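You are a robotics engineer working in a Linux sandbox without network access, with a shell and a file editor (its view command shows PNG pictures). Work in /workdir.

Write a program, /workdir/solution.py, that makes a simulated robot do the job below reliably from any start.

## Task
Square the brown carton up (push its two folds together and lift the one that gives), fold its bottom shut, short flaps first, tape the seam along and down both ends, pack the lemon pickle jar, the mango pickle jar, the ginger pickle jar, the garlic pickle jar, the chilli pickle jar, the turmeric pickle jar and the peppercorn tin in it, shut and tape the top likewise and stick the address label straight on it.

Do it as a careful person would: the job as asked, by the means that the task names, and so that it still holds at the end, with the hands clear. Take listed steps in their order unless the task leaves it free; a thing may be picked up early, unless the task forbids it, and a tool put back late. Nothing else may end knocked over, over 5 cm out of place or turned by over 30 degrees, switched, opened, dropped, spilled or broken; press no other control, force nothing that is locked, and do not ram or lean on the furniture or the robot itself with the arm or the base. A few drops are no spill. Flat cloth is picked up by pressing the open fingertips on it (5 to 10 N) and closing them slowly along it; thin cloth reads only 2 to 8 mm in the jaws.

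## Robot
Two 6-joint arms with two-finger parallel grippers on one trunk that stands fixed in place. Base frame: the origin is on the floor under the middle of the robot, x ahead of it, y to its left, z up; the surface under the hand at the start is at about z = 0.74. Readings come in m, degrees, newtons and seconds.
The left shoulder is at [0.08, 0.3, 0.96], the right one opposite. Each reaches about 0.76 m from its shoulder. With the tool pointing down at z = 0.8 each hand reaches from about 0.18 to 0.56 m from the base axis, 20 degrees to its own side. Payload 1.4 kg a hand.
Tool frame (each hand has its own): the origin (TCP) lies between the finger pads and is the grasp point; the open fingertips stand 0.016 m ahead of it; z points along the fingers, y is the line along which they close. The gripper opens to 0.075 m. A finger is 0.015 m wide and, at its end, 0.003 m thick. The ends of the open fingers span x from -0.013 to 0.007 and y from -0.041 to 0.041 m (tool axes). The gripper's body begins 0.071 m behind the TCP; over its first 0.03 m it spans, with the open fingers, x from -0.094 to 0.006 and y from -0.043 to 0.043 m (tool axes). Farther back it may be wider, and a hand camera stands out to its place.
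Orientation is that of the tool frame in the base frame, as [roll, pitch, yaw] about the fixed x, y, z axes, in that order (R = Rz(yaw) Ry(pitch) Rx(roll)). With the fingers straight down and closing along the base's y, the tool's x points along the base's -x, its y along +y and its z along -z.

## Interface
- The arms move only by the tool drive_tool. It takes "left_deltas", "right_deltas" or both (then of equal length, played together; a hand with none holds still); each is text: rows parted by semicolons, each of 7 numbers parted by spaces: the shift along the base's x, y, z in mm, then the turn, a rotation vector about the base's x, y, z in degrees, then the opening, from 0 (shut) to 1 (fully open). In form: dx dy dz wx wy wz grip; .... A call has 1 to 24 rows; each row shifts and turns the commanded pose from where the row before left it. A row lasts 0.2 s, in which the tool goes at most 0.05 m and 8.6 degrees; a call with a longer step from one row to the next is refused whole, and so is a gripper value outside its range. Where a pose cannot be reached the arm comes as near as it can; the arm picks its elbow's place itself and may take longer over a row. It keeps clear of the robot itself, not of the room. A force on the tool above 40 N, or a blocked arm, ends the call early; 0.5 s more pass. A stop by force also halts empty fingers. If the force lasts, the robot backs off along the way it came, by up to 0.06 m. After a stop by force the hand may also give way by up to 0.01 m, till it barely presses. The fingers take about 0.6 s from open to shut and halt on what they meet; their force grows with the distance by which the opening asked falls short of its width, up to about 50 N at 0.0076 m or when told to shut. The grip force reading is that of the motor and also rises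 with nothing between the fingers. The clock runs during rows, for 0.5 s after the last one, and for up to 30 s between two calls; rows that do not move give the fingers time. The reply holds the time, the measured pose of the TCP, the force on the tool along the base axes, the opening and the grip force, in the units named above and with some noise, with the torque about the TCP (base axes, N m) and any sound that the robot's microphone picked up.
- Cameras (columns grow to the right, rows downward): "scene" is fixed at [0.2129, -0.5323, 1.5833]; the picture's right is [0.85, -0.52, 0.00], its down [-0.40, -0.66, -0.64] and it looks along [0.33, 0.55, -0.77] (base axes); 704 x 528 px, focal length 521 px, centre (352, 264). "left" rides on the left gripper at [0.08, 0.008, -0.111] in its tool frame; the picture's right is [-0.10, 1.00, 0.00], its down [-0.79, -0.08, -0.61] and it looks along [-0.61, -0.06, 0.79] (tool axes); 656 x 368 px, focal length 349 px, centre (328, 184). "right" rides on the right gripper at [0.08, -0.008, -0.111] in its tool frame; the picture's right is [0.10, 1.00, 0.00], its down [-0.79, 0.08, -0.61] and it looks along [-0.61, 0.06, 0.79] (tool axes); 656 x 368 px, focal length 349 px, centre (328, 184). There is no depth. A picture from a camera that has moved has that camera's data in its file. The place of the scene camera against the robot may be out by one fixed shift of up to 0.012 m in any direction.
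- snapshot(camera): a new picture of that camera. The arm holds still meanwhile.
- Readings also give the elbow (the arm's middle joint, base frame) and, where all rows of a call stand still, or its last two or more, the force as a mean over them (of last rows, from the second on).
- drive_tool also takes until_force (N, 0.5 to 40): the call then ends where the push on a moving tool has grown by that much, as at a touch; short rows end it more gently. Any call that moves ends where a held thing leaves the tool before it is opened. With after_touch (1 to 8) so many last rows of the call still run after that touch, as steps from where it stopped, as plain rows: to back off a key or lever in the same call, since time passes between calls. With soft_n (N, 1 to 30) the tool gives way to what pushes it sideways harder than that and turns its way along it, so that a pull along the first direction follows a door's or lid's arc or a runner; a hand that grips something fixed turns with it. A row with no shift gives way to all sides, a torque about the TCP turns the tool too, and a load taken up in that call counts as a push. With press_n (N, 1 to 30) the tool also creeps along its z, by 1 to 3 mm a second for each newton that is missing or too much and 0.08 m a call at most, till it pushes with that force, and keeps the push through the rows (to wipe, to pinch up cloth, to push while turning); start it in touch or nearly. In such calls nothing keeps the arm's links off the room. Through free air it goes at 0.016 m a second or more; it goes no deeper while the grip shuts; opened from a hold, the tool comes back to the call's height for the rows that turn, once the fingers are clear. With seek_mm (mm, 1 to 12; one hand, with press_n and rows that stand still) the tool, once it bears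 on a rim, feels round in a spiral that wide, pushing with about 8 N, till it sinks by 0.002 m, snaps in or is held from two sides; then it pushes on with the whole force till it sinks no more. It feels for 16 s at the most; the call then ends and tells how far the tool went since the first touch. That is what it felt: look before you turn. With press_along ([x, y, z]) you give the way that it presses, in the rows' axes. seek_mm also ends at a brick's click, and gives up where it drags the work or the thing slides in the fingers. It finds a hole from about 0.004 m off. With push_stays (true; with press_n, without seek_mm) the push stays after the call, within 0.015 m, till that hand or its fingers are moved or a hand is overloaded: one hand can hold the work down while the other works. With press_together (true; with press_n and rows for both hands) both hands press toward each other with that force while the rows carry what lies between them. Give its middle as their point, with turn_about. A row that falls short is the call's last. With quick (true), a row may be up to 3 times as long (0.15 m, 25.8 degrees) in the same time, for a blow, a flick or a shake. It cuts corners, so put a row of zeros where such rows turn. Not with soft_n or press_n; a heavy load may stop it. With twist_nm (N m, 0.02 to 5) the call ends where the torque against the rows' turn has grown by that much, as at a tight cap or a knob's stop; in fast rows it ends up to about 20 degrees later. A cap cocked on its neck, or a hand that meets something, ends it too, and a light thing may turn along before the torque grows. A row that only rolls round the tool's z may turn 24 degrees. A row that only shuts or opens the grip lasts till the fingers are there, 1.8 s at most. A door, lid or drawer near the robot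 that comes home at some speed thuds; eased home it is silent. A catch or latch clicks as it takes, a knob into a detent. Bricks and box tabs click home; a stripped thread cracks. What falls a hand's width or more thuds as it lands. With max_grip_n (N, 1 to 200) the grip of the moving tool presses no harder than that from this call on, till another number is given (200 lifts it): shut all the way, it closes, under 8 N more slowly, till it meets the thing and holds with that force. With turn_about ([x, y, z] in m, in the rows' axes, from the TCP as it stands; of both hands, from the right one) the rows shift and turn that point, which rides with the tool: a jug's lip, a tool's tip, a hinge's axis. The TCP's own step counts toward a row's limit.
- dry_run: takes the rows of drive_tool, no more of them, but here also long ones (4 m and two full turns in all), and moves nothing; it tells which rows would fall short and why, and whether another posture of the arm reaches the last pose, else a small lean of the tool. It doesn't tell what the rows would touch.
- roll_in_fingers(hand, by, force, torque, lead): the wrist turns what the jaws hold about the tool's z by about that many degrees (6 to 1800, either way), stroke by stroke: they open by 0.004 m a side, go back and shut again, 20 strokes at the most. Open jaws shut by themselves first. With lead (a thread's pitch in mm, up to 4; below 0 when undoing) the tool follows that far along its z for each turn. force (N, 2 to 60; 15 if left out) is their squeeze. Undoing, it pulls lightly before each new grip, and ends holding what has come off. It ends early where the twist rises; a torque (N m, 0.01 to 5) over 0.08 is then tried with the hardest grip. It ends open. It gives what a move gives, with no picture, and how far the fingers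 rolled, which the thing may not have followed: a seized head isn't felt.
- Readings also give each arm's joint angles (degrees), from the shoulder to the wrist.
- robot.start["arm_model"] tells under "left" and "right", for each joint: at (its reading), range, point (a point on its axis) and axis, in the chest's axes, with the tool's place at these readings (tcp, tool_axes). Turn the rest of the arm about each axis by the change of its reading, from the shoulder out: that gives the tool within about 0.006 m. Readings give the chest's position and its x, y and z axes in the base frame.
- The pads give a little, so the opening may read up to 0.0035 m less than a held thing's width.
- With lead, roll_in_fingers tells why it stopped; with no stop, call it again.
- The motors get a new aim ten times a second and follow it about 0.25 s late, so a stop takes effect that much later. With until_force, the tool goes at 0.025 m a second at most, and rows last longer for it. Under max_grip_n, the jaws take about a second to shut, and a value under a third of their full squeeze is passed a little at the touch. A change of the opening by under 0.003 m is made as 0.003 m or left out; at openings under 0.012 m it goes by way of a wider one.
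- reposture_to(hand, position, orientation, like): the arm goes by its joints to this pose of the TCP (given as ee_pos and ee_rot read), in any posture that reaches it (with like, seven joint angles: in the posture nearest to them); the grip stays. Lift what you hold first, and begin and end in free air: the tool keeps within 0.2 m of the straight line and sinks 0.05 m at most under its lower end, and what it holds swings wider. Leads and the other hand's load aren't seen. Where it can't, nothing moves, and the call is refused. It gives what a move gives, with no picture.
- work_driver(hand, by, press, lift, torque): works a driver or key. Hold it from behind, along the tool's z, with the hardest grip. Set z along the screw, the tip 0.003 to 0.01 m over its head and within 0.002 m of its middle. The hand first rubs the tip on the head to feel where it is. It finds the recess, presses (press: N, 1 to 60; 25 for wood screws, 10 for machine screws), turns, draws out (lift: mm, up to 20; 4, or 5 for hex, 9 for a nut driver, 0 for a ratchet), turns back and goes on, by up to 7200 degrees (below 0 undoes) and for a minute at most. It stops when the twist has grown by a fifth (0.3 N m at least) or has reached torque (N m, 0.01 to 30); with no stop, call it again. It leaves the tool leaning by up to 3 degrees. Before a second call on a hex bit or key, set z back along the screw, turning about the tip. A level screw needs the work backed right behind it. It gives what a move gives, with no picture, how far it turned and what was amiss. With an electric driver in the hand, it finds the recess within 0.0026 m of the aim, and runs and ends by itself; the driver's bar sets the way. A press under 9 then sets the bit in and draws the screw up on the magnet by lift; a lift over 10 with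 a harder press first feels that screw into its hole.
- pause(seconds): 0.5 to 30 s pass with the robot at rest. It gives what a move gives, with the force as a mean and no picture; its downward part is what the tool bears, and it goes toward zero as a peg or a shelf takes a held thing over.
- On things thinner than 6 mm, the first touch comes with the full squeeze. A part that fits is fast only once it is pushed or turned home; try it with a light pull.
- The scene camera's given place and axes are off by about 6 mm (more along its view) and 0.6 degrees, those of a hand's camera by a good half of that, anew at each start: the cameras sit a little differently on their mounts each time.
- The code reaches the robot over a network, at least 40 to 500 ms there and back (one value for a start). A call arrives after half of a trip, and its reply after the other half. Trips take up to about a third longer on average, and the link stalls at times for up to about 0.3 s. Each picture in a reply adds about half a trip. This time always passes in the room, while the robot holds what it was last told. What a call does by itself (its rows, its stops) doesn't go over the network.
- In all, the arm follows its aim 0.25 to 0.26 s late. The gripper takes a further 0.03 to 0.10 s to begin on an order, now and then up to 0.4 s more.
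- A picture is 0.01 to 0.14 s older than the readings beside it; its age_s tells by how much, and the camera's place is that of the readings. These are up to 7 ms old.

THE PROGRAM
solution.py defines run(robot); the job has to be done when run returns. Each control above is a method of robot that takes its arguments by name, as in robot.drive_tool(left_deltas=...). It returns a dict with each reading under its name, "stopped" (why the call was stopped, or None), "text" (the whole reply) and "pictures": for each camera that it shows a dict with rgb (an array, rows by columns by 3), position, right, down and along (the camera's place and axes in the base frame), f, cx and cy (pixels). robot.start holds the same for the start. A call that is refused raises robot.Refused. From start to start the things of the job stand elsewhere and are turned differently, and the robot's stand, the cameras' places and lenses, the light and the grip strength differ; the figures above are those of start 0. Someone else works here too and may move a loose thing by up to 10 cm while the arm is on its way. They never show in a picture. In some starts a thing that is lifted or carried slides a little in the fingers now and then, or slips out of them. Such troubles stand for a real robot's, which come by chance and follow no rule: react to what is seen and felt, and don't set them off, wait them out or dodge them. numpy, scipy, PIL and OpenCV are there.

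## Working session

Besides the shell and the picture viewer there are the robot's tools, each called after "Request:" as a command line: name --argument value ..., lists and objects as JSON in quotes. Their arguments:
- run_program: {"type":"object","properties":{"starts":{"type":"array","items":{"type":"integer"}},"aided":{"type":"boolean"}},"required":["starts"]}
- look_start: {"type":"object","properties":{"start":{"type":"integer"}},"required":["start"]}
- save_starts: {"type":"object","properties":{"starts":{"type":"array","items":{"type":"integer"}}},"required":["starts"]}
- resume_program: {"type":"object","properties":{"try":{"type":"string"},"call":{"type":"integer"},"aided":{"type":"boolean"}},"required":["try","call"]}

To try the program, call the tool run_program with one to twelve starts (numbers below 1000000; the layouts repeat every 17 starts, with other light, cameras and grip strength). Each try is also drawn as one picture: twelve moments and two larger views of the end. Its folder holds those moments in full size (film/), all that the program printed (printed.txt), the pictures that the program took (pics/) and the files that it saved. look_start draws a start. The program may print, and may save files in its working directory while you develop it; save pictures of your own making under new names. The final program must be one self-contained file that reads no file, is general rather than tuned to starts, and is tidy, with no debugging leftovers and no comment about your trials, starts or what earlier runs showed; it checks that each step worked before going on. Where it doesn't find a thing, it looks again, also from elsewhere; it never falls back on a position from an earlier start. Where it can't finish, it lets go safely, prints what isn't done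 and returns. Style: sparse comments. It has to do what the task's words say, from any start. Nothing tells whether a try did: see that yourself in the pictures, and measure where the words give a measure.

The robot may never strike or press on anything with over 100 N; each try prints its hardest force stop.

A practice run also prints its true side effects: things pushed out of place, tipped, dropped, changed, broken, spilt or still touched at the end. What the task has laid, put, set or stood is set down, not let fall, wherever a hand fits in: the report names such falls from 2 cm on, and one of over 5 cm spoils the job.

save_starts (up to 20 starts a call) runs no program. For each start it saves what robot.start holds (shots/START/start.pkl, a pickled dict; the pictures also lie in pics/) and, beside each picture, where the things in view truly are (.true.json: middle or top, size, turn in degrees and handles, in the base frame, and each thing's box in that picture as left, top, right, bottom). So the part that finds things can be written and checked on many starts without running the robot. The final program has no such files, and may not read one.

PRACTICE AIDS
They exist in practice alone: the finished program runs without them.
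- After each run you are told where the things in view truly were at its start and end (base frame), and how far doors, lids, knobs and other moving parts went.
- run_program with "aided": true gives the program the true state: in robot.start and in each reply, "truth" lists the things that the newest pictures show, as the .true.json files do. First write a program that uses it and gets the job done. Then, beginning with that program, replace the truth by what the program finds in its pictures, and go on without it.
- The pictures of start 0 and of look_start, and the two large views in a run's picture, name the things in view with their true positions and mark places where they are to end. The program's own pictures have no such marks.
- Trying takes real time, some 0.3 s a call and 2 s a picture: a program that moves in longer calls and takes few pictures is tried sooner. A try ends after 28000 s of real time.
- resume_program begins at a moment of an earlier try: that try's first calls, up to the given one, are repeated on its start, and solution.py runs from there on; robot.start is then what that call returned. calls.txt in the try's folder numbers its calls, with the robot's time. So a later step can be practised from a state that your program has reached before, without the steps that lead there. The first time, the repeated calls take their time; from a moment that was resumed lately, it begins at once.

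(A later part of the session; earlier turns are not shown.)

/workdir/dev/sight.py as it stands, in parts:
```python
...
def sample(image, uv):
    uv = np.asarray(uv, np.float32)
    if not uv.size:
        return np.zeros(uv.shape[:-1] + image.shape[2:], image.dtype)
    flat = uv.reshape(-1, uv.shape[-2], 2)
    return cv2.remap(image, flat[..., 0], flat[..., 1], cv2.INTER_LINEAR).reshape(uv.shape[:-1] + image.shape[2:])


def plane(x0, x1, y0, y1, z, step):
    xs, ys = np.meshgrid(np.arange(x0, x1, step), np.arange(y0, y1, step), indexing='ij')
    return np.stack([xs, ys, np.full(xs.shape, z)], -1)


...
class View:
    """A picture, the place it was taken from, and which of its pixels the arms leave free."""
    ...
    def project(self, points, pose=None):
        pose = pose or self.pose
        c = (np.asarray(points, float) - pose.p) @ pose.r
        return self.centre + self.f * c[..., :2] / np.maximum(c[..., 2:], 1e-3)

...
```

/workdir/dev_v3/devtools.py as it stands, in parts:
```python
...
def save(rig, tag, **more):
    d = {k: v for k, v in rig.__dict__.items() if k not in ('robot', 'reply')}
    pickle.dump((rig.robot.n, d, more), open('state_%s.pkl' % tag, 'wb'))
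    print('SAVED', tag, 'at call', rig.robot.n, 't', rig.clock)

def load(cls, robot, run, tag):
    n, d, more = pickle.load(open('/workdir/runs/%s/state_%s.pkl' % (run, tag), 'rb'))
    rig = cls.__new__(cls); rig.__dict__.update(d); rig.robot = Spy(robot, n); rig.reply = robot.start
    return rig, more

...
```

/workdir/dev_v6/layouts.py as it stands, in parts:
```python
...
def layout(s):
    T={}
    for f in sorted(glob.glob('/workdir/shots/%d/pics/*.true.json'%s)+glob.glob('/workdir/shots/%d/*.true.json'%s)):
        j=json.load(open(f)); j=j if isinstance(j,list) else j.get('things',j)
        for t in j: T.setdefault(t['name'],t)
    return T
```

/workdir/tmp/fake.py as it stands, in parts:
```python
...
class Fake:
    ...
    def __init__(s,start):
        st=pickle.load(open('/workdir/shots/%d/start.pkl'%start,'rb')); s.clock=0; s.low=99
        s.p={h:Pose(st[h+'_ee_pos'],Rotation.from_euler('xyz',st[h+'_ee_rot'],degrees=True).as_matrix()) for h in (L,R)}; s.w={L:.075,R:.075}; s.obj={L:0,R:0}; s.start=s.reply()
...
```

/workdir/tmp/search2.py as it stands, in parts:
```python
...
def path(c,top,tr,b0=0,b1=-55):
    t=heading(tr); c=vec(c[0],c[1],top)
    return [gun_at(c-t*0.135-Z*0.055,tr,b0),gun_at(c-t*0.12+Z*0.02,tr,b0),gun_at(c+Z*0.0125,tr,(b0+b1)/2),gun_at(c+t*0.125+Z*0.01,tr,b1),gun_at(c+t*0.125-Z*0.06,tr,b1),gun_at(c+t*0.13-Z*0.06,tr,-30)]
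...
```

```bash
cd /workdir/dev; cat motion.py shape.py devtools.py
```

```text
from kin import *
from shape import *
import collections
import re
import itertools


class Trouble(Exception):
    pass


Row = collections.namedtuple('Row', 'aim sent lead grip')


def deltas(rows):
    steps = [(*(b.sent.p - a.sent.p) * 1000, *np.degrees(rlog(b.sent.r @ a.sent.r.T)), b.grip) for a, b in zip(rows, rows[1:])]
    return ';'.join(' '.join('%.4f' % value for value in step) for step in steps)


class Rig:
    """Both arms: readings, the commanded poses and motion along paths."""

    def __init__(self, robot):
        self.robot = robot
        self.reading, self.q, self.joints, self.width = {}, {}, {}, {}
        self.read(robot.start)
        self.aim, self.sent = dict(self.reading), dict(self.reading)
        self.grip = {h: min(1.0, self.width[h] / 0.0745) for h in (L, R)}
        self.lead = {h: np.zeros(6) for h in (L, R)}
        self.held, self.astray, self.heard = {}, set(), ''

    def read(self, reply):
        for h in (L, R) if 'clock' in reply else ():
            self.reading[h] = Pose(reply[h + '_ee_pos'], Rotation.from_euler('xyz', reply[h + '_ee_rot'], degrees=True).as_matrix())
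            self.q[h] = joints_from_reading(h, reply[h + '_joint angles'])
            self.joints[h] = np.clip(self.joints.get(h, self.q[h]), self.q[h] - BACKLASH, self.q[h] + BACKLASH)
            self.width[h] = reply[h + '_width']
        self.pose = {h: self.reading[h] @ fk(h, self.q[h], AS_READ).inv() @ fk(h, self.joints[h]) for h in (L, R)}

    def call(self, name, **args):
        reply = getattr(self.robot, name)(**args)
        self.read(reply)
        self.heard += str(reply.get('heard', ''))
        return reply

    def recalibrate(self, errors):
        ERROR.update(errors)
        self.aim = {h: fk(h, ik(h, self.sent[h], AS_READ)[0] - self.lead[h]) for h in (L, R)}
        self.read({})

    def tip(self, hand):
        return self.pose[hand] @ TIP

    def rows(self, hand, path):
        """For each (pose, grip) of a path the command, which leads each joint by its friction."""
        rows = [Row(self.aim[hand], self.sent[hand], self.lead[hand], self.grip[hand])]
        before = ik(hand, self.aim[hand])[0]
        for pose, grip in path:
            q, margin = ik(hand, pose)
            if margin < -5:
                raise Trouble('the %s hand cannot reach %s' % (hand, np.round(pose.p, 2)))
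            q = np.clip(q, Q_LOW, Q_HIGH)
            lead = np.clip(rows[-1].lead + 1.5 * (q - before), -friction(q), friction(q))
            last, to, before = rows[-1].sent, fk(hand, q + lead, AS_READ), q
            rows.append(Row(pose, last.toward(to, 1 / max(1, np.linalg.norm(to.p - last.p) / 0.0495, angle_between(to.r, last.r) / 8.5)), lead, grip))
        return rows

    def play(self, paths, rest=0, **options):
        """Plays lists of (pose, grip), one entry a row."""
        n, done = max(len(path) for path in paths.values()) + rest, 0
        while done < n:
            rows = {h: self.rows(h, [path[min(i, len(path) - 1)] for i in range(done, min(done + 24, n))]) for h, path in paths.items()}
            reply = self.call('drive_tool', **options, **{h + '_deltas': deltas(rows[h]) for h in rows})
            short = re.findall(r'(left|right) hand out of reach.*?row (\d+):.*?short by ([\d.]+) m and ([\d.]+) deg', reply['text'])
            count = int(short[0][1]) if short else min(24, n - done)
            for h in rows:
                end = Row(self.pose[h], self.reading[h], np.zeros(6), rows[h][1].grip) if reply['stopped'] else rows[h][count]
                self.aim[h], self.sent[h], self.lead[h], self.grip[h] = end
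            for h, _, metres, degrees in short:
                self.aim[h], self.sent[h] = self.pose[h], self.reading[h]
                self.astray.add(h)
            if reply['stopped'] or any(float(metres) > 0.02 or float(degrees) > 12 for _, _, metres, degrees in short):
                raise Trouble(reply['stopped'] or 'a hand falls short of its aim')
            done += count

    def place(self, hand, pose):
        """Goes to a pose given outright, which also brings the commanded pose back in step."""
        q = ik(hand, pose)[0]
        to = fk(hand, q, AS_READ)
        self.call('reposture_to', hand=hand, position=to.p.tolist(), like=[float(v) for v in reading_from_joints(hand, q)],
                  orientation=Rotation.from_matrix(to.r).as_euler('xyz', degrees=True).tolist())
        self.aim[hand], self.sent[hand], self.lead[hand] = pose, to, np.zeros(6)
        self.astray.discard(hand)

    def go(self, targets, speed=0.2, turn=38.0, grip=None, rest=0):
        """Straight moves through each hand's list of poses, in step with one another."""
        targets = {h: [eased(h, p, 4) for p in ([t] if isinstance(t, Pose) else t)] for h, t in targets.items()}
        paths, at = {h: [] for h in targets}, self.aim
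        for k in range(max(len(t) for t in targets.values())):
            to = {h: t[min(k, len(t) - 1)] for h, t in targets.items()}
            seconds = max(max(np.linalg.norm(to[h].p - at[h].p) / speed, angle_between(to[h].r, at[h].r) / turn) for h in to)
            n = max(1, math.ceil(seconds / 0.2 - 1e-6))
            for h in to:
                paths[h] += [(at[h].toward(to[h], (i + 1) / n), (grip or {}).get(h, self.grip[h])) for i in range(n)]
            at = to
        self.play(paths, rest)

    def swing(self, targets, grip=None, rest=0, speed=0.22):
        """Moves through each hand's list of poses with the joints turning evenly."""
        paths = {}
        for h, poses in targets.items():
            q, paths[h] = ik(h, self.aim[h])[0], []
            for pose in [poses] if isinstance(poses, Pose) else poses:
                to = ik(h, eased(h, pose, 4))[0]
                fine = [fk(h, q + (to - q) * t) for t in np.linspace(0, 1, 13)]
                seconds = 12 * max(max(np.linalg.norm(a.p - b.p) / speed, angle_between(a.r, b.r) / 40.0) for a, b in zip(fine, fine[1:]))
                n = max(1, math.ceil(seconds / 0.2), math.ceil(np.abs(to - q).max() / 12))
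                paths[h] += [(fk(h, q + (to - q) * (i + 1) / n), (grip or {}).get(h, self.grip[h])) for i in range(n)]
                q = to
        self.play(paths, rest)

    def body(self, hand, pose=None):
        pose = pose or self.aim[hand]
        return np.vstack([moved(pose, self.held.get(hand, NO_BALLS)), all_balls(hand, pose, 0.075 * self.grip[hand])])

    def travel(self, targets, grip=None, rest=0):
        """Takes the hands to these poses by clear ways, together where they cannot meet."""
        targets = {h: eased(h, goal, 4) for h, goal in targets.items()}
        for h in self.astray & set(targets):
            self.place(h, eased(h, self.aim[h], 4))
        while targets:
            paths, swept = {}, {h: self.body(h) for h in (L, R)}
            for h, goal in targets.items():
                opening = 0.075 * max(self.grip[h], (grip or {}).get(h, 0))
                path = route(h, self.aim[h], goal, self.obstacles(), swept[OTHER[h]], opening, self.held.get(h, NO_BALLS))
                if path:
                    paths[h], qs = path, [ik(h, pose)[0] for pose in [self.aim[h]] + path]
                    swept[h] = np.vstack([self.body(h, fk(h, a + (b - a) * t))[-26:] for a, b in zip(qs, qs[1:]) for t in np.linspace(0, 1, 4)])
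            if not paths:
                raise Trouble('there is no clear way for the %s hand' % ' or the '.join(targets))
            self.swing(paths, grip, rest)
            targets = {h: goal for h, goal in targets.items() if h not in paths}

    def jaws(self, hand, grip, force=200):
        self.play({hand: [(self.aim[hand], grip)]}, max_grip_n=force)

    def settle(self, hand, pose, tries=2, speed=0.1):
        """Goes to the pose and makes up for what the soft joints leave; returns the offset that this took."""
        bias = np.zeros(3)
        for k in range(tries + 1):
            self.go({hand: pose.shifted(bias)}, speed=speed)
            miss = pose.p - self.pose[hand].p
            if k == tries or np.linalg.norm(miss) < 0.002:
                return bias
            bias = bias + 0.85 * miss
from kin import *
import functools
import heapq
import itertools

TRUNK = (Pose((0.045, 0, 0.86)), vec(0.115, 0.48, 0.03))
TOP = (Pose((0.5, 0, TABLE - 0.5)), vec(0.34, 1.0, 0.5))
NO_BALLS = np.zeros((0, 4))


@functools.lru_cache(None)
def tool_balls(opening):
    """Balls (x, y, z, radius) that cover the gripper and its camera, in the tool's frame."""
    balls = []
    for side in (-1, 1):
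        for back, reach, rib in ((0.002, 0.008, 0.003), (0.015, 0.014, 0.005), (0.03, 0.023, 0.008), (0.045, 0.035, 0.012),
                                 (0.06, 0.052, 0.016), (0.078, 0.08, 0.02)):
            r = rib / 2 + 0.001
            balls += [(x, side * (opening + rib) / 2, 0.016 - back, r) for x in np.linspace(0.007 - r, r - reach, 2 + int(reach / 0.02))]
    balls += [(x, y, -0.086, 0.016) for x in (-0.009, -0.044, -0.079) for y in (-0.03, 0, 0.03)]
    balls += [(-0.044, 0, z, 0.036) for z in (-0.11, -0.14, -0.166)]
    return np.array(balls + [(0.02, 0, -0.11, 0.008), (0.045, 0, -0.11, 0.008), (0.08, 0, -0.111, 0.02)])


def moved(pose, balls):
    return np.column_stack([pose @ balls[:, :3], balls[:, 3]])


def hand_balls(pose, opening):
    return moved(pose, tool_balls(round(opening, 3)))


def link_balls(points, axes):
    _, shoulder, elbow, pitch, wrist, _ = points
    knee = elbow + 0.06 * np.cross(rot(axes[2], FORE_TILT) @ unit(pitch - elbow), axes[2])
    balls = [(*(shoulder + (elbow - shoulder) * t), 0.045) for t in (0.3, 0.55, 0.8, 1.0)]
    balls += [(*(knee + (pitch - knee) * t), 0.04) for t in (0.15, 0.45, 0.75)]
    return np.array(balls + [(*pitch, 0.045), (*(pitch + wrist) / 2, 0.045), (*wrist, 0.045), (*(wrist + 0.06 * axes[4]), 0.04)])


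def arm_balls(hand, pose):
    return link_balls(*chain(hand, ik(hand, pose)[0])[1:])


def all_balls(hand, pose, opening=0.0):
    return np.vstack([hand_balls(pose, opening), arm_balls(hand, pose)])


def gap(a, b):
    return (np.linalg.norm(a[:, None, :3] - b[None, :, :3], axis=2) - a[:, None, 3] - b[None, :, 3]).min()


def clearance(points, radii, blocks):
    """The least distance of balls from blocks, each a frame and its half sizes."""
    origins, axes, halves = (np.array(part) for part in zip(*((f.p, f.r, half) for f, half in blocks)))
    d = np.abs(np.einsum('...nbi,bij->...nbj', points[..., None, :] - origins, axes)) - halves
    return (np.linalg.norm(np.maximum(d, 0), axis=-1) + np.minimum(d.max(-1), 0) - radii[:, None]).min((-1, -2))


def beyond(point, normal):
    """The half space on the far side of an upright plane, as a block."""
    return Pose(point + normal, np.column_stack([normal, np.cross(Z, normal), Z])), vec(1, 2, 2)


def board(front, left=0.24):
    """The instruction board at the back of the table, as a block."""
    return Pose((front + 0.25, (left - 0.24) / 2, 0.9), rot(Y, 8)), vec(0.23, (left + 0.24) / 2, 0.18)


def eased(hand, pose, margin=8.0, about=TIP):
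    """The pose, turned about a point of the tool as little as keeps the joints off their limits and the camera off the trunk."""
    def lack(turned):
        q, least = ik(hand, turned)
        lens = np.maximum(np.abs(turned @ vec(0.08, 0, -0.111) - TRUNK[0].p) - TRUNK[1], 0)
        return np.maximum(margin - np.r_[q - Q_LOW, Q_HIGH - q, least, 600 * (np.linalg.norm(lens) - 0.036)], 0)

    def misfit(v):
        return np.r_[np.degrees(v), 8 * lack(pose.turned(rexp(v), pose @ about))]

    if not lack(pose).any():
        return pose
    return pose.turned(rexp(least_squares(misfit, np.zeros(3), x_scale=0.1, max_nfev=40).x), pose @ about)


def route(hand, start, goal, blocks, other, opening, held=NO_BALLS, spare=0.025):
    """Poses to swing through from start to goal, clear of the blocks and the other arm; None if there is no way."""
    carried = np.vstack([tool_balls(round(opening, 3)), held])
    weight = vec(1, 1, 0.7, 0.4, 0.35, 0.25)

    def room(q):
        pose, points, axes = chain(hand, q)
        arm = link_balls(points, axes)
        balls = np.vstack([moved(pose, carried), arm[4:]])
        free = min(clearance(balls[:, :3], balls[:, 3], blocks + [TRUNK, TOP]), gap(np.vstack([balls, arm[:4]]), other) - 0.025)
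        return min(free, gap(balls[:len(carried)], arm[:3]))

    ends = [ik(hand, pose)[0] for pose in (start, goal)]
    near = [min(room(q), spare) - 0.002 for q in ends]
    if gap(moved(goal, carried), other) < 0:
        return None

    def fits(q):
        return room(q) > min([spare] + [least + 0.0008 * np.linalg.norm((q - end) * weight) for least, end in zip(near, ends)])

    def clear(a, b):
        ts = np.linspace(0, 1, 3 + int(np.linalg.norm((b - a) * weight) / 2.2))[1:-1]
        return all(fits(a + (b - a) * t) for t in ts[np.argsort(np.arange(len(ts)) * 0.618 % 1)])

    if clear(*ends):
        return [goal]
    nodes, random = list(ends), np.random.default_rng(0)
    for pose, q in zip((start, goal), ends):
        away = [d * way for d in (0.04, 0.09, 0.15) for way in (Z, -pose.r[:, 2], unit(Z - pose.r[:, 2] + 1e-6))]
        nodes += [ik(hand, pose.shifted(v))[0] for v in away] + [q - vec(0, d, 0, 0, 0, 0) for d in (12, 24, 36)]
    known = {}
    for batch in range(4):
        for _ in range(40 * batch):
            t = random.choice([0, random.random(), 1])
            nodes.append(ends[0] + (ends[1] - ends[0]) * t + random.normal((0, -18, 0, 0, 0, 0), 15) * random.random() * 1.6)
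        nodes = ends + [q for q in nodes[2:] if min((q - Q_LOW).min(), (Q_HIGH - q).min()) > 5 and fits(q)]
        length = np.linalg.norm((np.array(nodes)[:, None] - np.array(nodes)) * weight, axis=2) + 6
        queue, done = [(0.0, 0.0, [0])], set()
        while queue:
            _, cost, path = heapq.heappop(queue)
            i = path[-1]
            if i in done:
                continue
            if i:
                key = (tuple(nodes[path[-2]]), tuple(nodes[i]))
                if key not in known:
                    known[key] = clear(nodes[path[-2]], nodes[i])
                if not known[key]:
                    continue
            if i == 1:
                return [fk(hand, nodes[k]) for k in path[1:-1]] + [goal]
            done.add(i)
            for k in np.r_[1, np.argsort(length[i])[1:14]]:
                if k not in done:
                    heapq.heappush(queue, (cost + length[i, k] + length[k, 1], cost + length[i, k], path + [k]))
    return None
import pickle, os, time, sys, traceback
import numpy as np
from job import *
import kin
np.set_printoptions(precision=3, suppress=True, linewidth=200)

class Spy:
    def __init__(self, robot, n=0):
        self._r = robot; self.last = None; self.n = n; self.start = robot.start; self.Refused = robot.Refused; self.truth = {}; self.when = {}
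        self.log = open('log.pkl', 'ab'); self.clock = robot.start.get('clock', 0); self.pic = 0
        self._t(robot.start)
    def _t(self, r):
        self.seen = {t['name']: t for t in r.get('truth', [])}
        self.truth.update(self.seen); self.when.update({n: self.n for n in self.seen}); self.clock = r.get('clock', self.clock)
    def __getattr__(self, name):
        def f(**a):
            r = getattr(self._r, name)(**a)
            self.n += 1
            self._t(r); self.last = r if "clock" in r else getattr(self, "last", None)
            rr = {k: v for k, v in r.items() if k != 'pictures'}
            pickle.dump((self.n, name, a, rr), self.log); self.log.flush()
            extra = {k: v for k, v in r.items() if 'reach' in k or k == 'heard' and v.replace('rip', '').strip(', ')}
            if extra: note('  [%d] %s' % (self.n, str(extra)[:200]))
            return r
        return f
    def fresh(self, back=3): return {n: t for n, t in self.truth.items() if self.when[n] > self.n - back}

def note(*a):
    with open('notes.txt', 'a') as f: print(*a, file=f)

_PIV = {'front bottom': (0, -0.078, -0.048), 'back bottom': (0, 0.078, -0.048), 'left bottom': (0.108, 0, -0.044), 'right bottom': (-0.108, 0, -0.044),
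        'front top': (0, -0.078, 0.048), 'back top': (0, 0.078, 0.048), 'left top': (0.108, 0, 0.044), 'right top': (-0.108, 0, 0.044)}

def true_box(seen):
    ab = [(p, seen['brown carton %s flap' % k]['pivot']) for k, p in _PIV.items() if 'brown carton %s flap' % k in seen]
    if len(ab) < 3: return None
    a, b = map(np.array, zip(*ab))
    r = Rotation.align_vectors(b - b.mean(0), a - a.mean(0))[0].as_matrix()
    return Pose(b.mean(0) - r @ a.mean(0), r)

def true_carton(seen, stance):
    """place and angles in the program's terms"""
    if stance == LYING:
        w = [t['now'] if 'back' not in n else 180 - t['now'] for n, t in seen.items() if 'wall' in n and 'now' in t][:1]; c = seen.get('brown carton')
        return np.r_[c['centre'][:2], c['yaw'] + 180, w] if c and w else None
    f = true_box(seen)
    if f is None: return None
    end = 'bottom' if stance == BOTTOM_UP else 'top'; rim = f @ vec(0, 0, -0.048 if end == 'bottom' else 0.048)
    u = f.r[:, 2] if stance == ON_END else f.r[:, 0] * np.sign(f.r[:, 0] @ heading(130))
    fr = Carton(stance, (*rim[:2], bearing(u))).frame; ang = []
    for out in ENDS + SIDES:
        c = [t['now'] for n, t in seen.items() if end + ' flap' in n and np.linalg.norm(fr @ (out * vec(.108, .078, 0)) - t['pivot']) < 0.04]
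        ang.append(c[0] if c else np.nan)
    return np.r_[rim[:2], bearing(u), ang]

def mm(v): return np.round(np.asarray(v) * 1000).astype(int).tolist()

TRACE, CAMS = [], ["scene"]

class Dev(Job):
    looks = True
    def shoot(self, name):
        view = super().shoot(name); view.n = self.robot.n; return view
    def state(self):
        return {k: v for k, v in self.__dict__.items() if k not in ('robot', 'undo')}
    def keep(self, tag):
        pickle.dump((self.robot.n, self.state(), dict(kin.ERROR)), open('state_%s.pkl' % tag, 'wb'))
    def play(self, paths, *a, **k):
        try: return super().play(paths, *a, **k)
        finally:
            F = self.robot.last; line = ['#%d' % self.robot.n] + ['%s tip%s miss%s F%s w%.0f' % (h[0], mm(self.tip(h)), mm(self.aim[h] @ TIP - self.tip(h)), mm(vec(*F[h + '_wrist_force']) / 1000), self.width[h] * 1e3) for h in paths]
            if TRACE and getattr(self, 'step', None) in TRACE:
                for c in CAMS: self.shoot(c)
                T = self.robot.fresh(len(CAMS)); t = true_carton(T, self.carton.stance); c = T.get('brown carton')
                if t is not None: line.append('| moved %s %.0f %s tilt %s' % (mm(t[:2] - self.carton.place[:2]), t[2] - self.carton.place[2], np.round(t[3:]), c and c['tilt']))
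            with open('moves.txt', 'a') as f: print(*line, file=f)
    def fit_carton(self, views, guesses):
        pickle.dump(([v.n for v in views], [v.pose for v in views], [np.packbits(v.usable > .5) for v in views], [(g.stance, g.place, g.angles) for g in guesses], self.casts, self.jars, self.gun, self.robot.fresh(len(views) + 6 * (len(views) > 6))), open('fits.pkl', 'ab'))
        self.nviews = len(views); return super().fit_carton(views, guesses)
    def report(self, what, *a):
        s = self.robot; T = s.fresh(); out = ''
        if what == 'carton':
            v, share, stance = a; t = true_carton(s.fresh(self.nviews + 6 * (self.nviews > 6)), stance)
            out = '%s %s %s share %.2f' % (stance, mm(v[:2]), np.round(v[2:]), share) + ('' if t is None else ' ERR %s %.1f true %s' % (mm(v[:2] - t[:2]), v[2] - t[2], np.round(t[3:])))
        elif what == 'gun':
            g = gun_by_reel(*a[0]); t = s.truth.get('red tape gun'); out = '%s %.0f share %.2f' % (mm(g.p[:2]), a[0][2], a[1]) + (' ERR %s %.1f' % (mm((g.p - t['handles'][0])[:2]), a[0][2] - t['yaw']) if t else '')
        elif what == 'label':
            t = s.truth.get('address label'); out = '%s %.0f share %.2f' % (mm(a[0][:2]), a[0][2], a[1]) + (' ERR %s %.1f' % (mm(a[0][:2] - t['centre'][:2]), a[0][2] - t['yaw'] - 90) if t else '')
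        elif what == 'lid':
            name, seen, top, lean = a; t = s.truth.get(name); out = '%s lean %d' % (name[:6], lean) + (' was %s now %s' % (mm((top - t['centre'])[:2]), None if seen is None else mm((seen - t['centre'])[:2])) if t else ' seen %s' % (seen is not None))
        elif what == 'roll': out = '%s %s' % (mm(a[:2]), mm(a[2]))
        else:
            out = ' '.join(str(np.round(x, 4) if isinstance(x, (float, np.ndarray)) else x) for x in a)
            if self.looks and what in ('arc', 'pressed', 'hold', 'gun up', 'view', 'label up', 'label down'):
                for c in {'gun up': (L, R), 'view': (L, 'scene'), 'label up': (R, 'scene'), 'label down': (R, 'scene')}.get(what, ('scene',)): self.shoot(c)
                T = s.fresh(); t = true_carton(T, self.carton.stance)
                if t is not None: out += ' moved %s %s' % (mm(t[:2] - self.carton.place[:2]), np.round(t[3:]))
                t = T.get('address label')
                if t and 'label' in what: out += ' label %s yaw %.0f tilt %s' % (mm(self.carton.frame.inv() @ vec(*t['centre'])), wrap(t['yaw'] - 90 - self.carton.place[2], 180), t['tilt'])
        note('#%d %s %s' % (s.n, what, out))

class Abort(BaseException): pass

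def play(robot, last=99, first=0, source=None, troubles=0):
    try: return _play(robot, last, first, source, troubles)
    except Abort: print('ABORTED')

def _play(robot, last, first, source, troubles):
    count = [0]
    if source:
        n, d, err = pickle.load(open('/workdir/runs/%s/state_%d.pkl' % (source, first), 'rb'))
        g = Dev.__new__(Dev); g.__dict__.update(d); g.robot = Spy(robot, n); kin.ERROR.update(err)
    else: g = Dev(Spy(robot))
    for k, (what, step) in list(enumerate(STEPS))[first:last + 1]:
        g.step = k; g.keep(k); note('== %d %s: call %d t %.0f' % (k, what, g.robot.n, g.robot.clock))
        def logged(job):
            try: step(job)
            except Exception as e:
                note('!! #%d %s %s' % (g.robot.n, str(e)[:200], [f.lineno for f in traceback.extract_tb(e.__traceback__) if 'job.py' in f.filename]))
                count[0] += 1
                for c in (L, R, 'scene'): job.shoot(c)
                if count[0] > troubles: raise Abort
                raise
        if not g.attempt(logged): print('GAVE UP at', what); return g
    g.keep(k + 1); note('== end: call %d t %.0f' % (g.robot.n, g.robot.clock)); print('done to', what)
    return g

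def revive(robot, source, state, n=0):
    _, d, err = pickle.load(open('/workdir/runs/%s/state_%s.pkl' % (source, state), 'rb'))
    g = Dev.__new__(Dev); g.__dict__.update(d); g.robot = Spy(robot, n); kin.ERROR.update(err); g.read(robot.start)
    for h in (L, R): g.place(h, g.pose[h]); g.grip[h] = min(1, g.width[h] / 0.0745)
    return g
```

```bash
cd /workdir/dev; cat kin.py
```

```text
import math
import numpy as np
import cv2
from scipy.spatial.transform import Rotation
from scipy.optimize import least_squares

L, R = 'left', 'right'
SIDE = {L: 1.0, R: -1.0}
OTHER = {L: R, R: L}
X, Y, Z = np.eye(3)
TABLE = 0.74


def vec(*a):
    return np.array(a, float)


def unit(v):
    v = np.asarray(v, float)
    return v / np.linalg.norm(v)


def rot(axis, deg):
    return Rotation.from_rotvec(unit(axis) * math.radians(deg)).as_matrix()


def rexp(v):
    return Rotation.from_rotvec(v).as_matrix()


def rlog(m):
    return Rotation.from_matrix(m).as_rotvec()


def angle_between(a, b):
    return math.degrees(np.linalg.norm(rlog(a @ b.T)))


def wrap(deg, period=360.0):
    return (deg + period / 2) % period - period / 2


def heading(deg):
    return vec(math.cos(math.radians(deg)), math.sin(math.radians(deg)), 0)


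def bearing(v):
    return math.degrees(math.atan2(v[1], v[0]))


def tool_axes(z, x):
    """Tool orientation with the fingers along z and the camera side toward x."""
    z = unit(z)
    x = unit(np.asarray(x, float) - z * np.dot(x, z))
    return np.column_stack([x, np.cross(z, x), z])


def down(yaw=0.0, lean=0.0):
    """Fingers down, the hand's back toward `yaw`, the fingertips leaning `lean` degrees that way."""
    return rot(Z, yaw) @ rot(Y, -lean) @ tool_axes(-Z, -X)


class Pose:
    def __init__(self, p=(0, 0, 0), r=None):
        self.p = np.array(p, float)
        self.r = np.eye(3) if r is None else np.array(r, float)

    def __matmul__(self, o):
        if isinstance(o, Pose):
            return Pose(self.p + self.r @ o.p, self.r @ o.r)
        return np.asarray(o, float) @ self.r.T + self.p

    def inv(self):
        return Pose(-self.r.T @ self.p, self.r.T)

    def shifted(self, v):
        return Pose(self.p + v, self.r)

    def turned(self, m, about=None):
        c = self.p if about is None else np.asarray(about, float)
        return Pose(c + m @ (self.p - c), m @ self.r)

    def toward(self, o, t):
        return Pose(self.p + t * (o.p - self.p), rexp(t * rlog(o.r @ self.r.T)) @ self.r)

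    def __repr__(self):
        return 'Pose(%s, z%s x%s)' % (np.round(self.p, 4), np.round(self.r[:, 2], 3), np.round(self.r[:, 0], 3))


# Joints: base yaw (to the left), shoulder, elbow, wrist pitch, wrist yaw (to the left), roll.
UPPER, FORE, FORE_TILT, WRIST = 0.264, math.hypot(0.245, 0.06), math.degrees(math.atan2(0.06, 0.245)), 0.074
WRIST_TO_TCP, TIP = vec(0.044, 0, 0.1663), vec(-0.003, 0, 0.016)
Q_LOW = vec(-148, -88, 2, -88, -88, -118)
Q_HIGH = vec(148, 118, 175, 88, 88, 118)
BACKLASH = vec(0.155, 0.06, 0.03, 0.03, 0.07, 0.06)

# How far each arm's joints (degrees) and foot (m) lie from where they are read, and whether it sags; the survey finds it.
AS_READ = np.zeros(10)
ERROR = {L: AS_READ, R: AS_READ}


def joints_from_reading(hand, a):
    s = -SIDE[hand]
    return vec(s * a[0], a[1], a[3], a[4], -s * (a[5] - 90), s * a[6])


def reading_from_joints(hand, q):
    s = -SIDE[hand]
    return [s * q[0], q[1], 0.0, q[2], q[3], 90 - s * q[4], s * q[5]]


def _turn(i, deg):
    c, s = math.cos(math.radians(deg)), math.sin(math.radians(deg))
    if i == 0:
        return np.array([[1, 0, 0], [0, c, -s], [0, s, c]])
    if i == 1:
        return np.array([[c, 0, s], [0, 1, 0], [-s, 0, c]])
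    return np.array([[c, -s, 0], [s, c, 0], [0, 0, 1]])


def foot(hand):
    return vec(0.06, 0.3 * SIDE[hand], 0.96)


def offsets(q, error):
    sag = vec(0, 0.4 * math.sin(math.radians(q[1])) - 0.25, 0, 0.75 * math.sin(math.radians(q[1] + q[2] + q[3])), 0, 0)
    return error[:6] + error[9] * sag


def chain(hand, q, error=None):
    """The tool's pose, and a point on and the direction of each joint's axis."""
    error = ERROR[hand] if error is None else error
    q, base = q + offsets(q, error), foot(hand) + error[6:9]
    r1 = _turn(2, q[0])
    shoulder = base + 0.02 * r1[:, 0]
    r2 = r1 @ _turn(1, q[1])
    elbow = shoulder + UPPER * r2[:, 2]
    r3 = r2 @ _turn(1, q[2] - 90)
    pitch = elbow + r3 @ vec(0.245, 0, 0.06)
    r4 = r3 @ _turn(1, q[3])
    wrist = pitch + WRIST * r4[:, 0]
    r5 = r4 @ _turn(2, q[4])
    r6 = r5 @ _turn(0, q[5]) @ np.array([[0, 0, 1], [0, 1, 0], [-1, 0, 0]])
    points = np.array([base, shoulder, elbow, pitch, wrist, wrist])
    axes = np.array([Z, r1[:, 1], r1[:, 1], r1[:, 1], r4[:, 2], r5[:, 0]])
    return Pose(wrist + r6 @ WRIST_TO_TCP, r6), points, axes


def fk(hand, q, error=None):
    return chain(hand, q, error)[0]


def ik(hand, pose, error=None):
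    """Joint angles for a pose and the margin to the nearest joint limit in degrees (negative: out of reach)."""
    error = ERROR[hand] if error is None else error
    w = pose.p - pose.r @ WRIST_TO_TCP - foot(hand) - error[6:9]
    q1 = bearing(w)
    m = _turn(2, -q1) @ pose.r
    zx, zy, zz = m[:, 2]
    q5 = math.degrees(math.asin(max(-1.0, min(1.0, zy))))
    dip = math.degrees(math.atan2(-zz, zx))
    a = math.hypot(w[0], w[1]) - 0.02 - WRIST * math.cos(math.radians(dip))
    b = w[2] + WRIST * math.sin(math.radians(dip))
    d = math.hypot(a, b)
    c = (d * d - UPPER ** 2 - FORE ** 2) / (2 * UPPER * FORE)
    bend = math.acos(max(-1.0, min(1.0, c)))
    q2 = math.degrees(math.atan2(a, b) - math.atan2(FORE * math.sin(bend), UPPER + FORE * math.cos(bend)))
    q3 = math.degrees(bend) + FORE_TILT
    q4 = wrap(dip + 90 - q2 - q3)
    rest = (_turn(1, dip) @ _turn(2, q5)).T @ m
    q6 = math.degrees(math.atan2(rest[2, 1], rest[1, 1]))
    q = vec(q1, q2, q3, q4, q5, q6)
    q = q - offsets(q - error[:6], error)
    margin = min((q - Q_LOW).min(), (Q_HIGH - q).min(), (UPPER + FORE - 0.004 - d) * 500)
    return q, margin


def jacobian(hand, q, point=None):
    pose, points, axes = chain(hand, q)
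    p = pose.p if point is None else point
    return np.vstack([np.cross(axes, p - points).T, axes.T])


def tip_pose(point, r, tip=TIP):
    """The tool's pose that puts the fingertips at a point."""
    return Pose(np.asarray(point, float) - r @ tip, r)


STIFFNESS = vec(80, 80, 80, 20, 10, 10)


def friction(q):
    """How many degrees each joint stays behind its command; the shoulder's grow with its load."""
    return vec(0.22, 0.5 + 0.65 * math.sin(math.radians(q[1])), 0.55, 0.3, 0.4, 0.35)


def loaded(hand, pose, force, point=None):
    """The command that makes the soft arm push with a force while it stands at the pose."""
    q = ik(hand, pose)[0]
    torque = jacobian(hand, q, point)[:3].T @ np.asarray(force, float)
    return fk(hand, q + np.degrees(torque / STIFFNESS))


def camera_mount(hand):
    s = SIDE[hand]
    axes = np.column_stack([(-0.097 * s, 0.995, 0), (-0.788, -0.077 * s, -0.611), (-0.608, -0.06 * s, 0.792)])
    return Pose((0.0803, 0.008 * s, -0.110), Rotation.from_matrix(axes).as_matrix())


def viewing(hand, eye, target, below):
    """The tool's pose that puts its camera at `eye`, looking at `target`, the picture's down toward `below`."""
    along = unit(np.asarray(target, float) - eye)
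    d = unit(np.asarray(below, float) - along * np.dot(below, along))
    return Pose(eye, np.column_stack([np.cross(d, along), d, along])) @ camera_mount(hand).inv()
```

```bash
cd /workdir/runs; for s in 0 1 2 3 4 5 7 8 10 12 13 16; do echo "--- $s"; grep -h '!!\|thud' 094_start$s/notes.txt | cut -c1-190; done; cat ../tmp/w.py | head -60
```

```text
--- 0
  [319] {'heard': 'thud'}
!! #319 stopped in row 4 (left hand): the held thing left the tool; the commanded pose is now the measured one [445, 119]
!! #665 the tape does not hold the seam [605]
--- 1
  [420] {'heard': 'thud'}
!! #441 the turmeric pickle jar is not to be seen [445, 113, 107, 71, 19]
!! #473 the turmeric pickle jar is not to be seen [445, 113, 107, 71, 19]
--- 2
!! #74 stopped in row 1 (left hand): the arm was blocked (hand on something outside); the commanded pose is now the measured one [195, 95, 95, 73, 45]
!! #104 stopped in row 3 (left hand): the arm was blocked (forearm on something outside); the commanded pose is now the measured one [195, 95, 95, 73, 46]
--- 3
!! #106 stopped in row 5 (right hand): the arm was blocked (hand on something outside); the commanded pose is now the measured one [209, 178, 160]
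!! #133 stopped in row 5 (right hand): the arm was blocked; the commanded pose is now the measured one [209, 178, 160]
--- 4
!! #300 stopped in row 18 (right hand): the arm was blocked (arm near the robot's body); the commanded pose is now the measured one [435, 417]
!! #313 stopped in row 19 (right hand): the arm was blocked (arm near the robot's body); the commanded pose is now the measured one [435, 417]
--- 5
!! #230 stopped in row 3 (left hand): the held thing left the tool; the commanded pose is now the measured one [349, 335]
!! #304 a hand falls short of its aim [599, 567, 537]
--- 7
!! #137 stopped in row 14 (left hand): the arm was blocked (arm near the robot's body); the commanded pose is now the measured one [234]
!! #150 stopped in row 13 (left hand): the arm was blocked (arm near the robot's body); the commanded pose is now the measured one [234]
--- 8
--- 10
!! #274 stopped in row 19 (right hand): the arm was blocked (arm near the robot's body); the commanded pose is now the measured one [435, 417]
!! #287 stopped in row 19 (right hand): the arm was blocked (arm near the robot's body); the commanded pose is now the measured one [435, 417]
--- 12
!! #665 the tape does not hold the seam [605]
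!! #803 the carton does not stand as it should [642]
--- 13
!! #202 it found no way there; nothing moved [310]
!! #225 there is no clear way for the right hand [306]
--- 16
!! #287 the carton has not turned over [437]
!! #709 the right hand cannot reach [ 0.49 -0.4   0.83] [620]
import sys,glob,time,json,pickle,os,re
sys.path.insert(0,'/workdir/dev');sys.path.insert(0,'/workdir/tmp')
from devtools import *
from PIL import Image,ImageDraw
from mont import mont
def log(run):
    out=[];f=open('/workdir/runs/%s/log.pkl'%run,'rb')
    while True:
        try: out.append(pickle.load(f))
        except EOFError: return out
def shot(path):
    path=path.replace('.png','');j=json.load(open(path+'.json'));j['rgb']=np.array(Image.open(path+'.png').convert('RGB'));return j
class Run:
    def __init__(s,run,state=None):
        s.run=run; s.log=log(run); st=sorted(glob.glob('/workdir/runs/%s/state_*.pkl'%run),key=os.path.getmtime)
        n,s.d,s.err=pickle.load(open(st[-1],'rb')); s.err={h:np.r_[e,0][:10] for h,e in s.err.items()}; ERROR.update(s.err)
        fs=sorted((f for f in glob.glob('/workdir/runs/%s/pics/*.png'%run) if '/000_' not in f),key=lambda f:int(f.split('/')[-1].split('_')[0])); s.snaps={}; last=None
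        ns=[e for e in s.log if e[1]=='snapshot']; fs=fs[len(fs)-len(ns):] if len(fs)>len(ns) else fs; k=0
        for n,name,a,r in s.log:
            if 'clock' in r: last=r
            if name=='snapshot': s.snaps[n]=(fs[k],a['camera'],last,r); k+=1
    def view(s,n):
        ERROR.update(s.err); f,h,last,r=s.snaps[n]; p=shot(f); Q={x:joints_from_reading(x,last[x+'_joint angles']) for x in (L,R)}
        c=View(h,p,Q.get(h),Q.get(h)); c.truth={t['name']:t for t in r.get('truth',[])}; c.rgb=p['rgb']; c.n=n; c.last=last
        if h!='scene': c.hide_fingers(last[h+'_width'])
        c.correct(ERROR.get(h),s.d['lenses'][h]); c.balance(s.d['casts'][h])
        for x in (L,R):
            if x!=h: c.hide(all_balls(x,fk(x,Q[x]),last[x+'_width']))
        return c
    def show(s,ns,cols=2,scale=0.7): mont([s.snaps[n][0] for n in ns],'/workdir/tmp/m.png',cols,scale)
if __name__=='__main__':
    r=Run(sorted(os.path.basename(d) for d in glob.glob('/workdir/runs/%s'%sys.argv[1]))[-1]); ks=sorted(r.snaps)
    ns=[min(ks,key=lambda k:abs(k-int(a))) for a in sys.argv[4:]]; print(ns); r.show(ns,int(sys.argv[2]),float(sys.argv[3]))
```

```bash
cd /workdir/tmp; python w.py 094_start2 2 0.75 75 77 105 107; grep -n '#7[0-4] \|#10[0-4] ' ../runs/094_start2/moves.txt; sed -n 1,40p ../runs/094_start2/notes.txt | cut -c1-150
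```

```text
[75, 77, 105, 107]
50:#70 l tip[320, 129, 788] miss[5, -1, 3] F[-1, 0, 2] w46
51:#71 l tip[325, 126, 881] miss[1, 1, 4] F[1, -1, -4] w46
52:#72 l tip[328, 398, 887] miss[-11, 21, 1] F[10, -13, 1] w46
53:#73 l tip[308, 402, 813] miss[10, 17, -5] F[-1, -10, 4] w46
54:#74 l tip[304, 401, 811] miss[0, 0, 0] F[0, -1, -2] w46
71:#100 l tip[321, 133, 882] miss[1, 0, 5] F[-1, 1, -4] w46
72:#101 l tip[328, 400, 889] miss[-10, 19, 3] F[8, -15, 1] w46
73:#102 l tip[304, 402, 816] miss[13, 17, -4] F[1, -10, 4] w46
74:#103 l tip[302, 401, 813] miss[27, 32, -5] F[-12, -15, 2] w46
75:#104 l tip[298, 399, 807] miss[0, 0, 0] F[0, -2, -1] w46
== 0 look the table over: call 0 t 0
#19 carton lying [435, -71] [90.  1.] share 0.98 ERR [0, -1] -0.1 true [2.]
#19 gun [342, -488] 1 share 0.82 ERR [2, -1] 1.0
#19 label [649, -411] -1 share 0.76 ERR [-1, -1] -0.7
== 1 square the carton up: call 19 t 23
#23 lid pepper lean 0 was [1, 2] now None
#38 lid ginger lean 0 was [0, 2] now [2, 2]
#52 lid chilli lean 0 was [1, 3] now [2, 3]
#66 lid lemon  lean 0 was [0, 3] now [2, 2]
!! #74 stopped in row 1 (left hand): the arm was blocked (hand on something outside); the commanded pose is now the measured one [195, 95, 95, 73, 45]
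#92 carton lying [433, -70] [90.  1.] share 0.96 ERR [-2, 0] 0.2 true [2.]
#95 lid lemon  lean 0 was [-1, 0] now [2, 2]
!! #104 stopped in row 3 (left hand): the arm was blocked (forearm on something outside); the commanded pose is now the measured one [195, 95, 95, 73,
```

View /workdir/tmp/m.png

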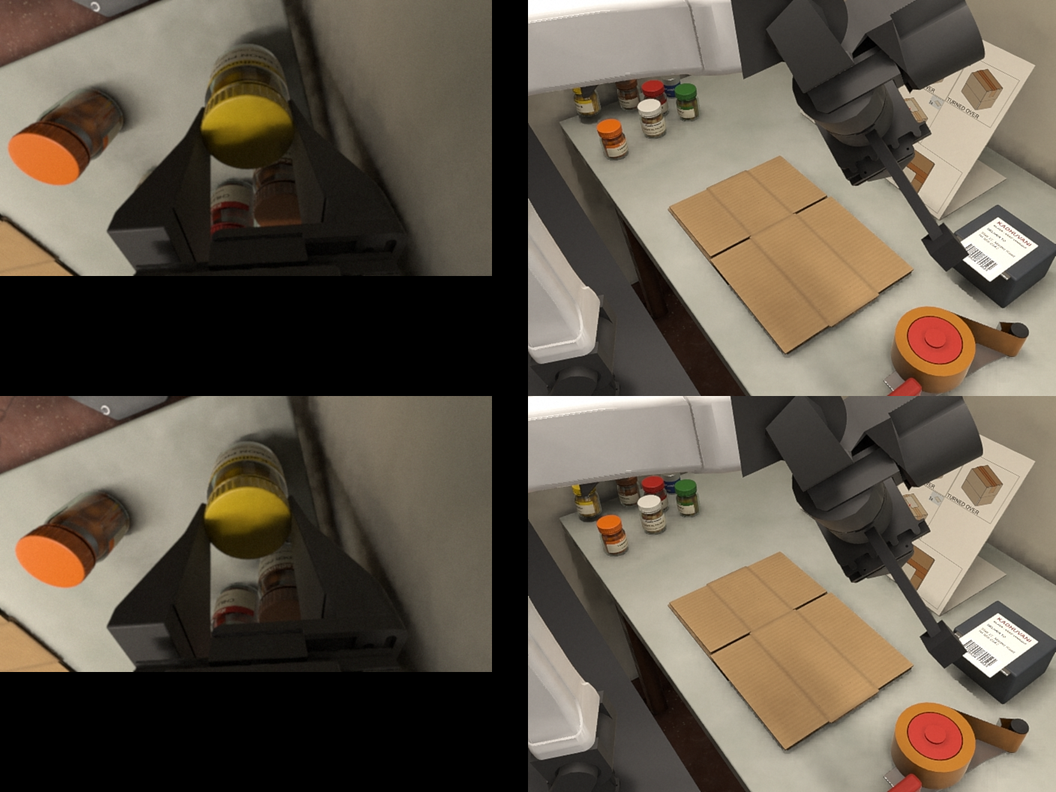

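```bash
cd /workdir/runs; for s in $(seq 0 16); do echo -n "$s: "; for k in $s $((s+17)); do ls -d */ | grep "_start$k/" | while read d; do [ -f $d/state_1.pkl ] && echo -n "${d%/} "; done; done; echo; done; ls ../shots | head -40; cat ../dev/layouts.py
```

```text
0: 080_start0 081_start0 083_start0 087_start0 093_start0 094_start0 
1: 094_start1 
2: 094_start2 
3: 080_start3 081_start3 083_start3 087_start3 093_start3 094_start3 
4: 094_start4 
5: 094_start5 
6: 093_start6 
7: 080_start7 081_start7 094_start7 
8: 094_start8 
9: 080_start9 081_start9 
10: 094_start10 
11: 
12: 093_start12 094_start12 
13: 080_start13 081_start13 083_start13 087_start13 093_start13 094_start13 
14: 
15: 
16: 080_start16 081_start16 083_start16 087_start16 093_start16 094_start16 
0
1
10
11
12
13
14
15
16
2
3
4
5
6
7
8
9
import json,glob,math,numpy as np
def layout(s):
    T={}
    for f in sorted(glob.glob('/workdir/shots/%d/pics/*.true.json'%s)+glob.glob('/workdir/shots/%d/*.true.json'%s)):
        j=json.load(open(f)); j=j if isinstance(j,list) else j.get('things',j)
        for t in j: T.setdefault(t['name'],t)
    return T
```

```bash
cd /workdir/tmp; cat > wall.py <<'E'
from w import *
sys.path.insert(0,'/workdir/dev')
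from layouts import layout
ims=[]
for s in range(17):
    d=pickle.load(open('/workdir/shots/%d/start.pkl'%s,'rb'))
    T=layout(s); ys=[t['centre'][1] for n,t in T.items() if 'jar' in n or 'tin' in n]
    out=[]
    for cam in ('left',):
        p=d['pictures'][cam]; v=View('scene',p)
        g=plane(0.12,0.62,0.25,0.65,TABLE,0.002); im=sample(p['rgb'],v.project(g))[::-1,::-1].copy()
        for y in (0.45,0.5,0.55): c=int((0.65-y)/0.002); im[::6,c]=(255,0,0)
        cv2.putText(im,'%d %.2f'%(s,max(ys)),(100,20),0,0.6,(0,0,255),2); out.append(im)
    ims.append(np.hstack(out))
ims.append(ims[0]*0)
Image.fromarray(np.vstack([np.hstack(ims[i:i+6]) for i in (0,6,12)])).save('m.png')
E
python wall.py
```

```text
(no output)
```

View /workdir/tmp/m.png

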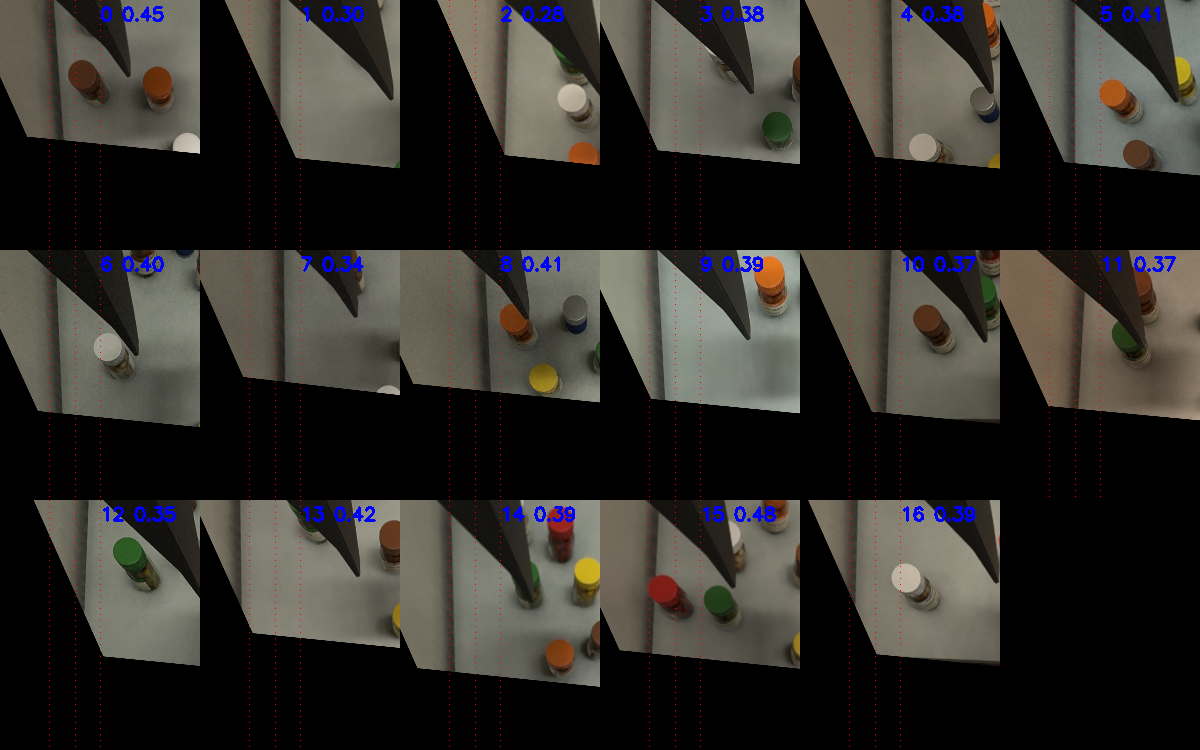

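```bash
cd /workdir/tmp; python w.py 094_start3 2 0.75 108 109 135 136; grep -A32 '^#90 ' ../runs/094_start3/moves.txt | cut -c1-130 | head -24; sed -n '/#9[0-9] /,$p' ../runs/094_start3/notes.txt | cut -c1-130 | head -30
```

```text
[108, 109, 135, 136]
#91 carton lying [355, 69] [127.   2.] share 0.98 ERR [-3, 1] 0.8 true [2.]
#95 carton lying [355, 70] [127.   2.] share 0.98 ERR [-3, 2] 0.8 true [2.]
#99 miss -0.0037 0.7496
#101 miss -0.0004 0.7496
#103 arc 0 0.3739 0.7402 0.7501 moved [-8, 9] [2.]
#105 arc 8 0.3681 0.7405 0.7583 moved [-8, 10] [5.]
!! #106 stopped in row 5 (right hand): the arm was blocked (hand on something outside); the commanded pose is now the measured one
#118 carton lying [357, 72] [126.  -0.] share 0.97
#122 carton lying [357, 71] [127.   2.] share 0.98 ERR [-2, 1] 0.1 true [2.]
#126 miss -0.0022 0.7508
#128 miss -0.0007 0.7508
#130 arc 0 0.3751 0.7401 0.7511 moved [-10, 10] [2.]
#132 arc 8 0.3693 0.7405 0.7605 moved [-10, 11] [2.]
!! #133 stopped in row 5 (right hand): the arm was blocked; the commanded pose is now the measured one [209, 178, 160]
```

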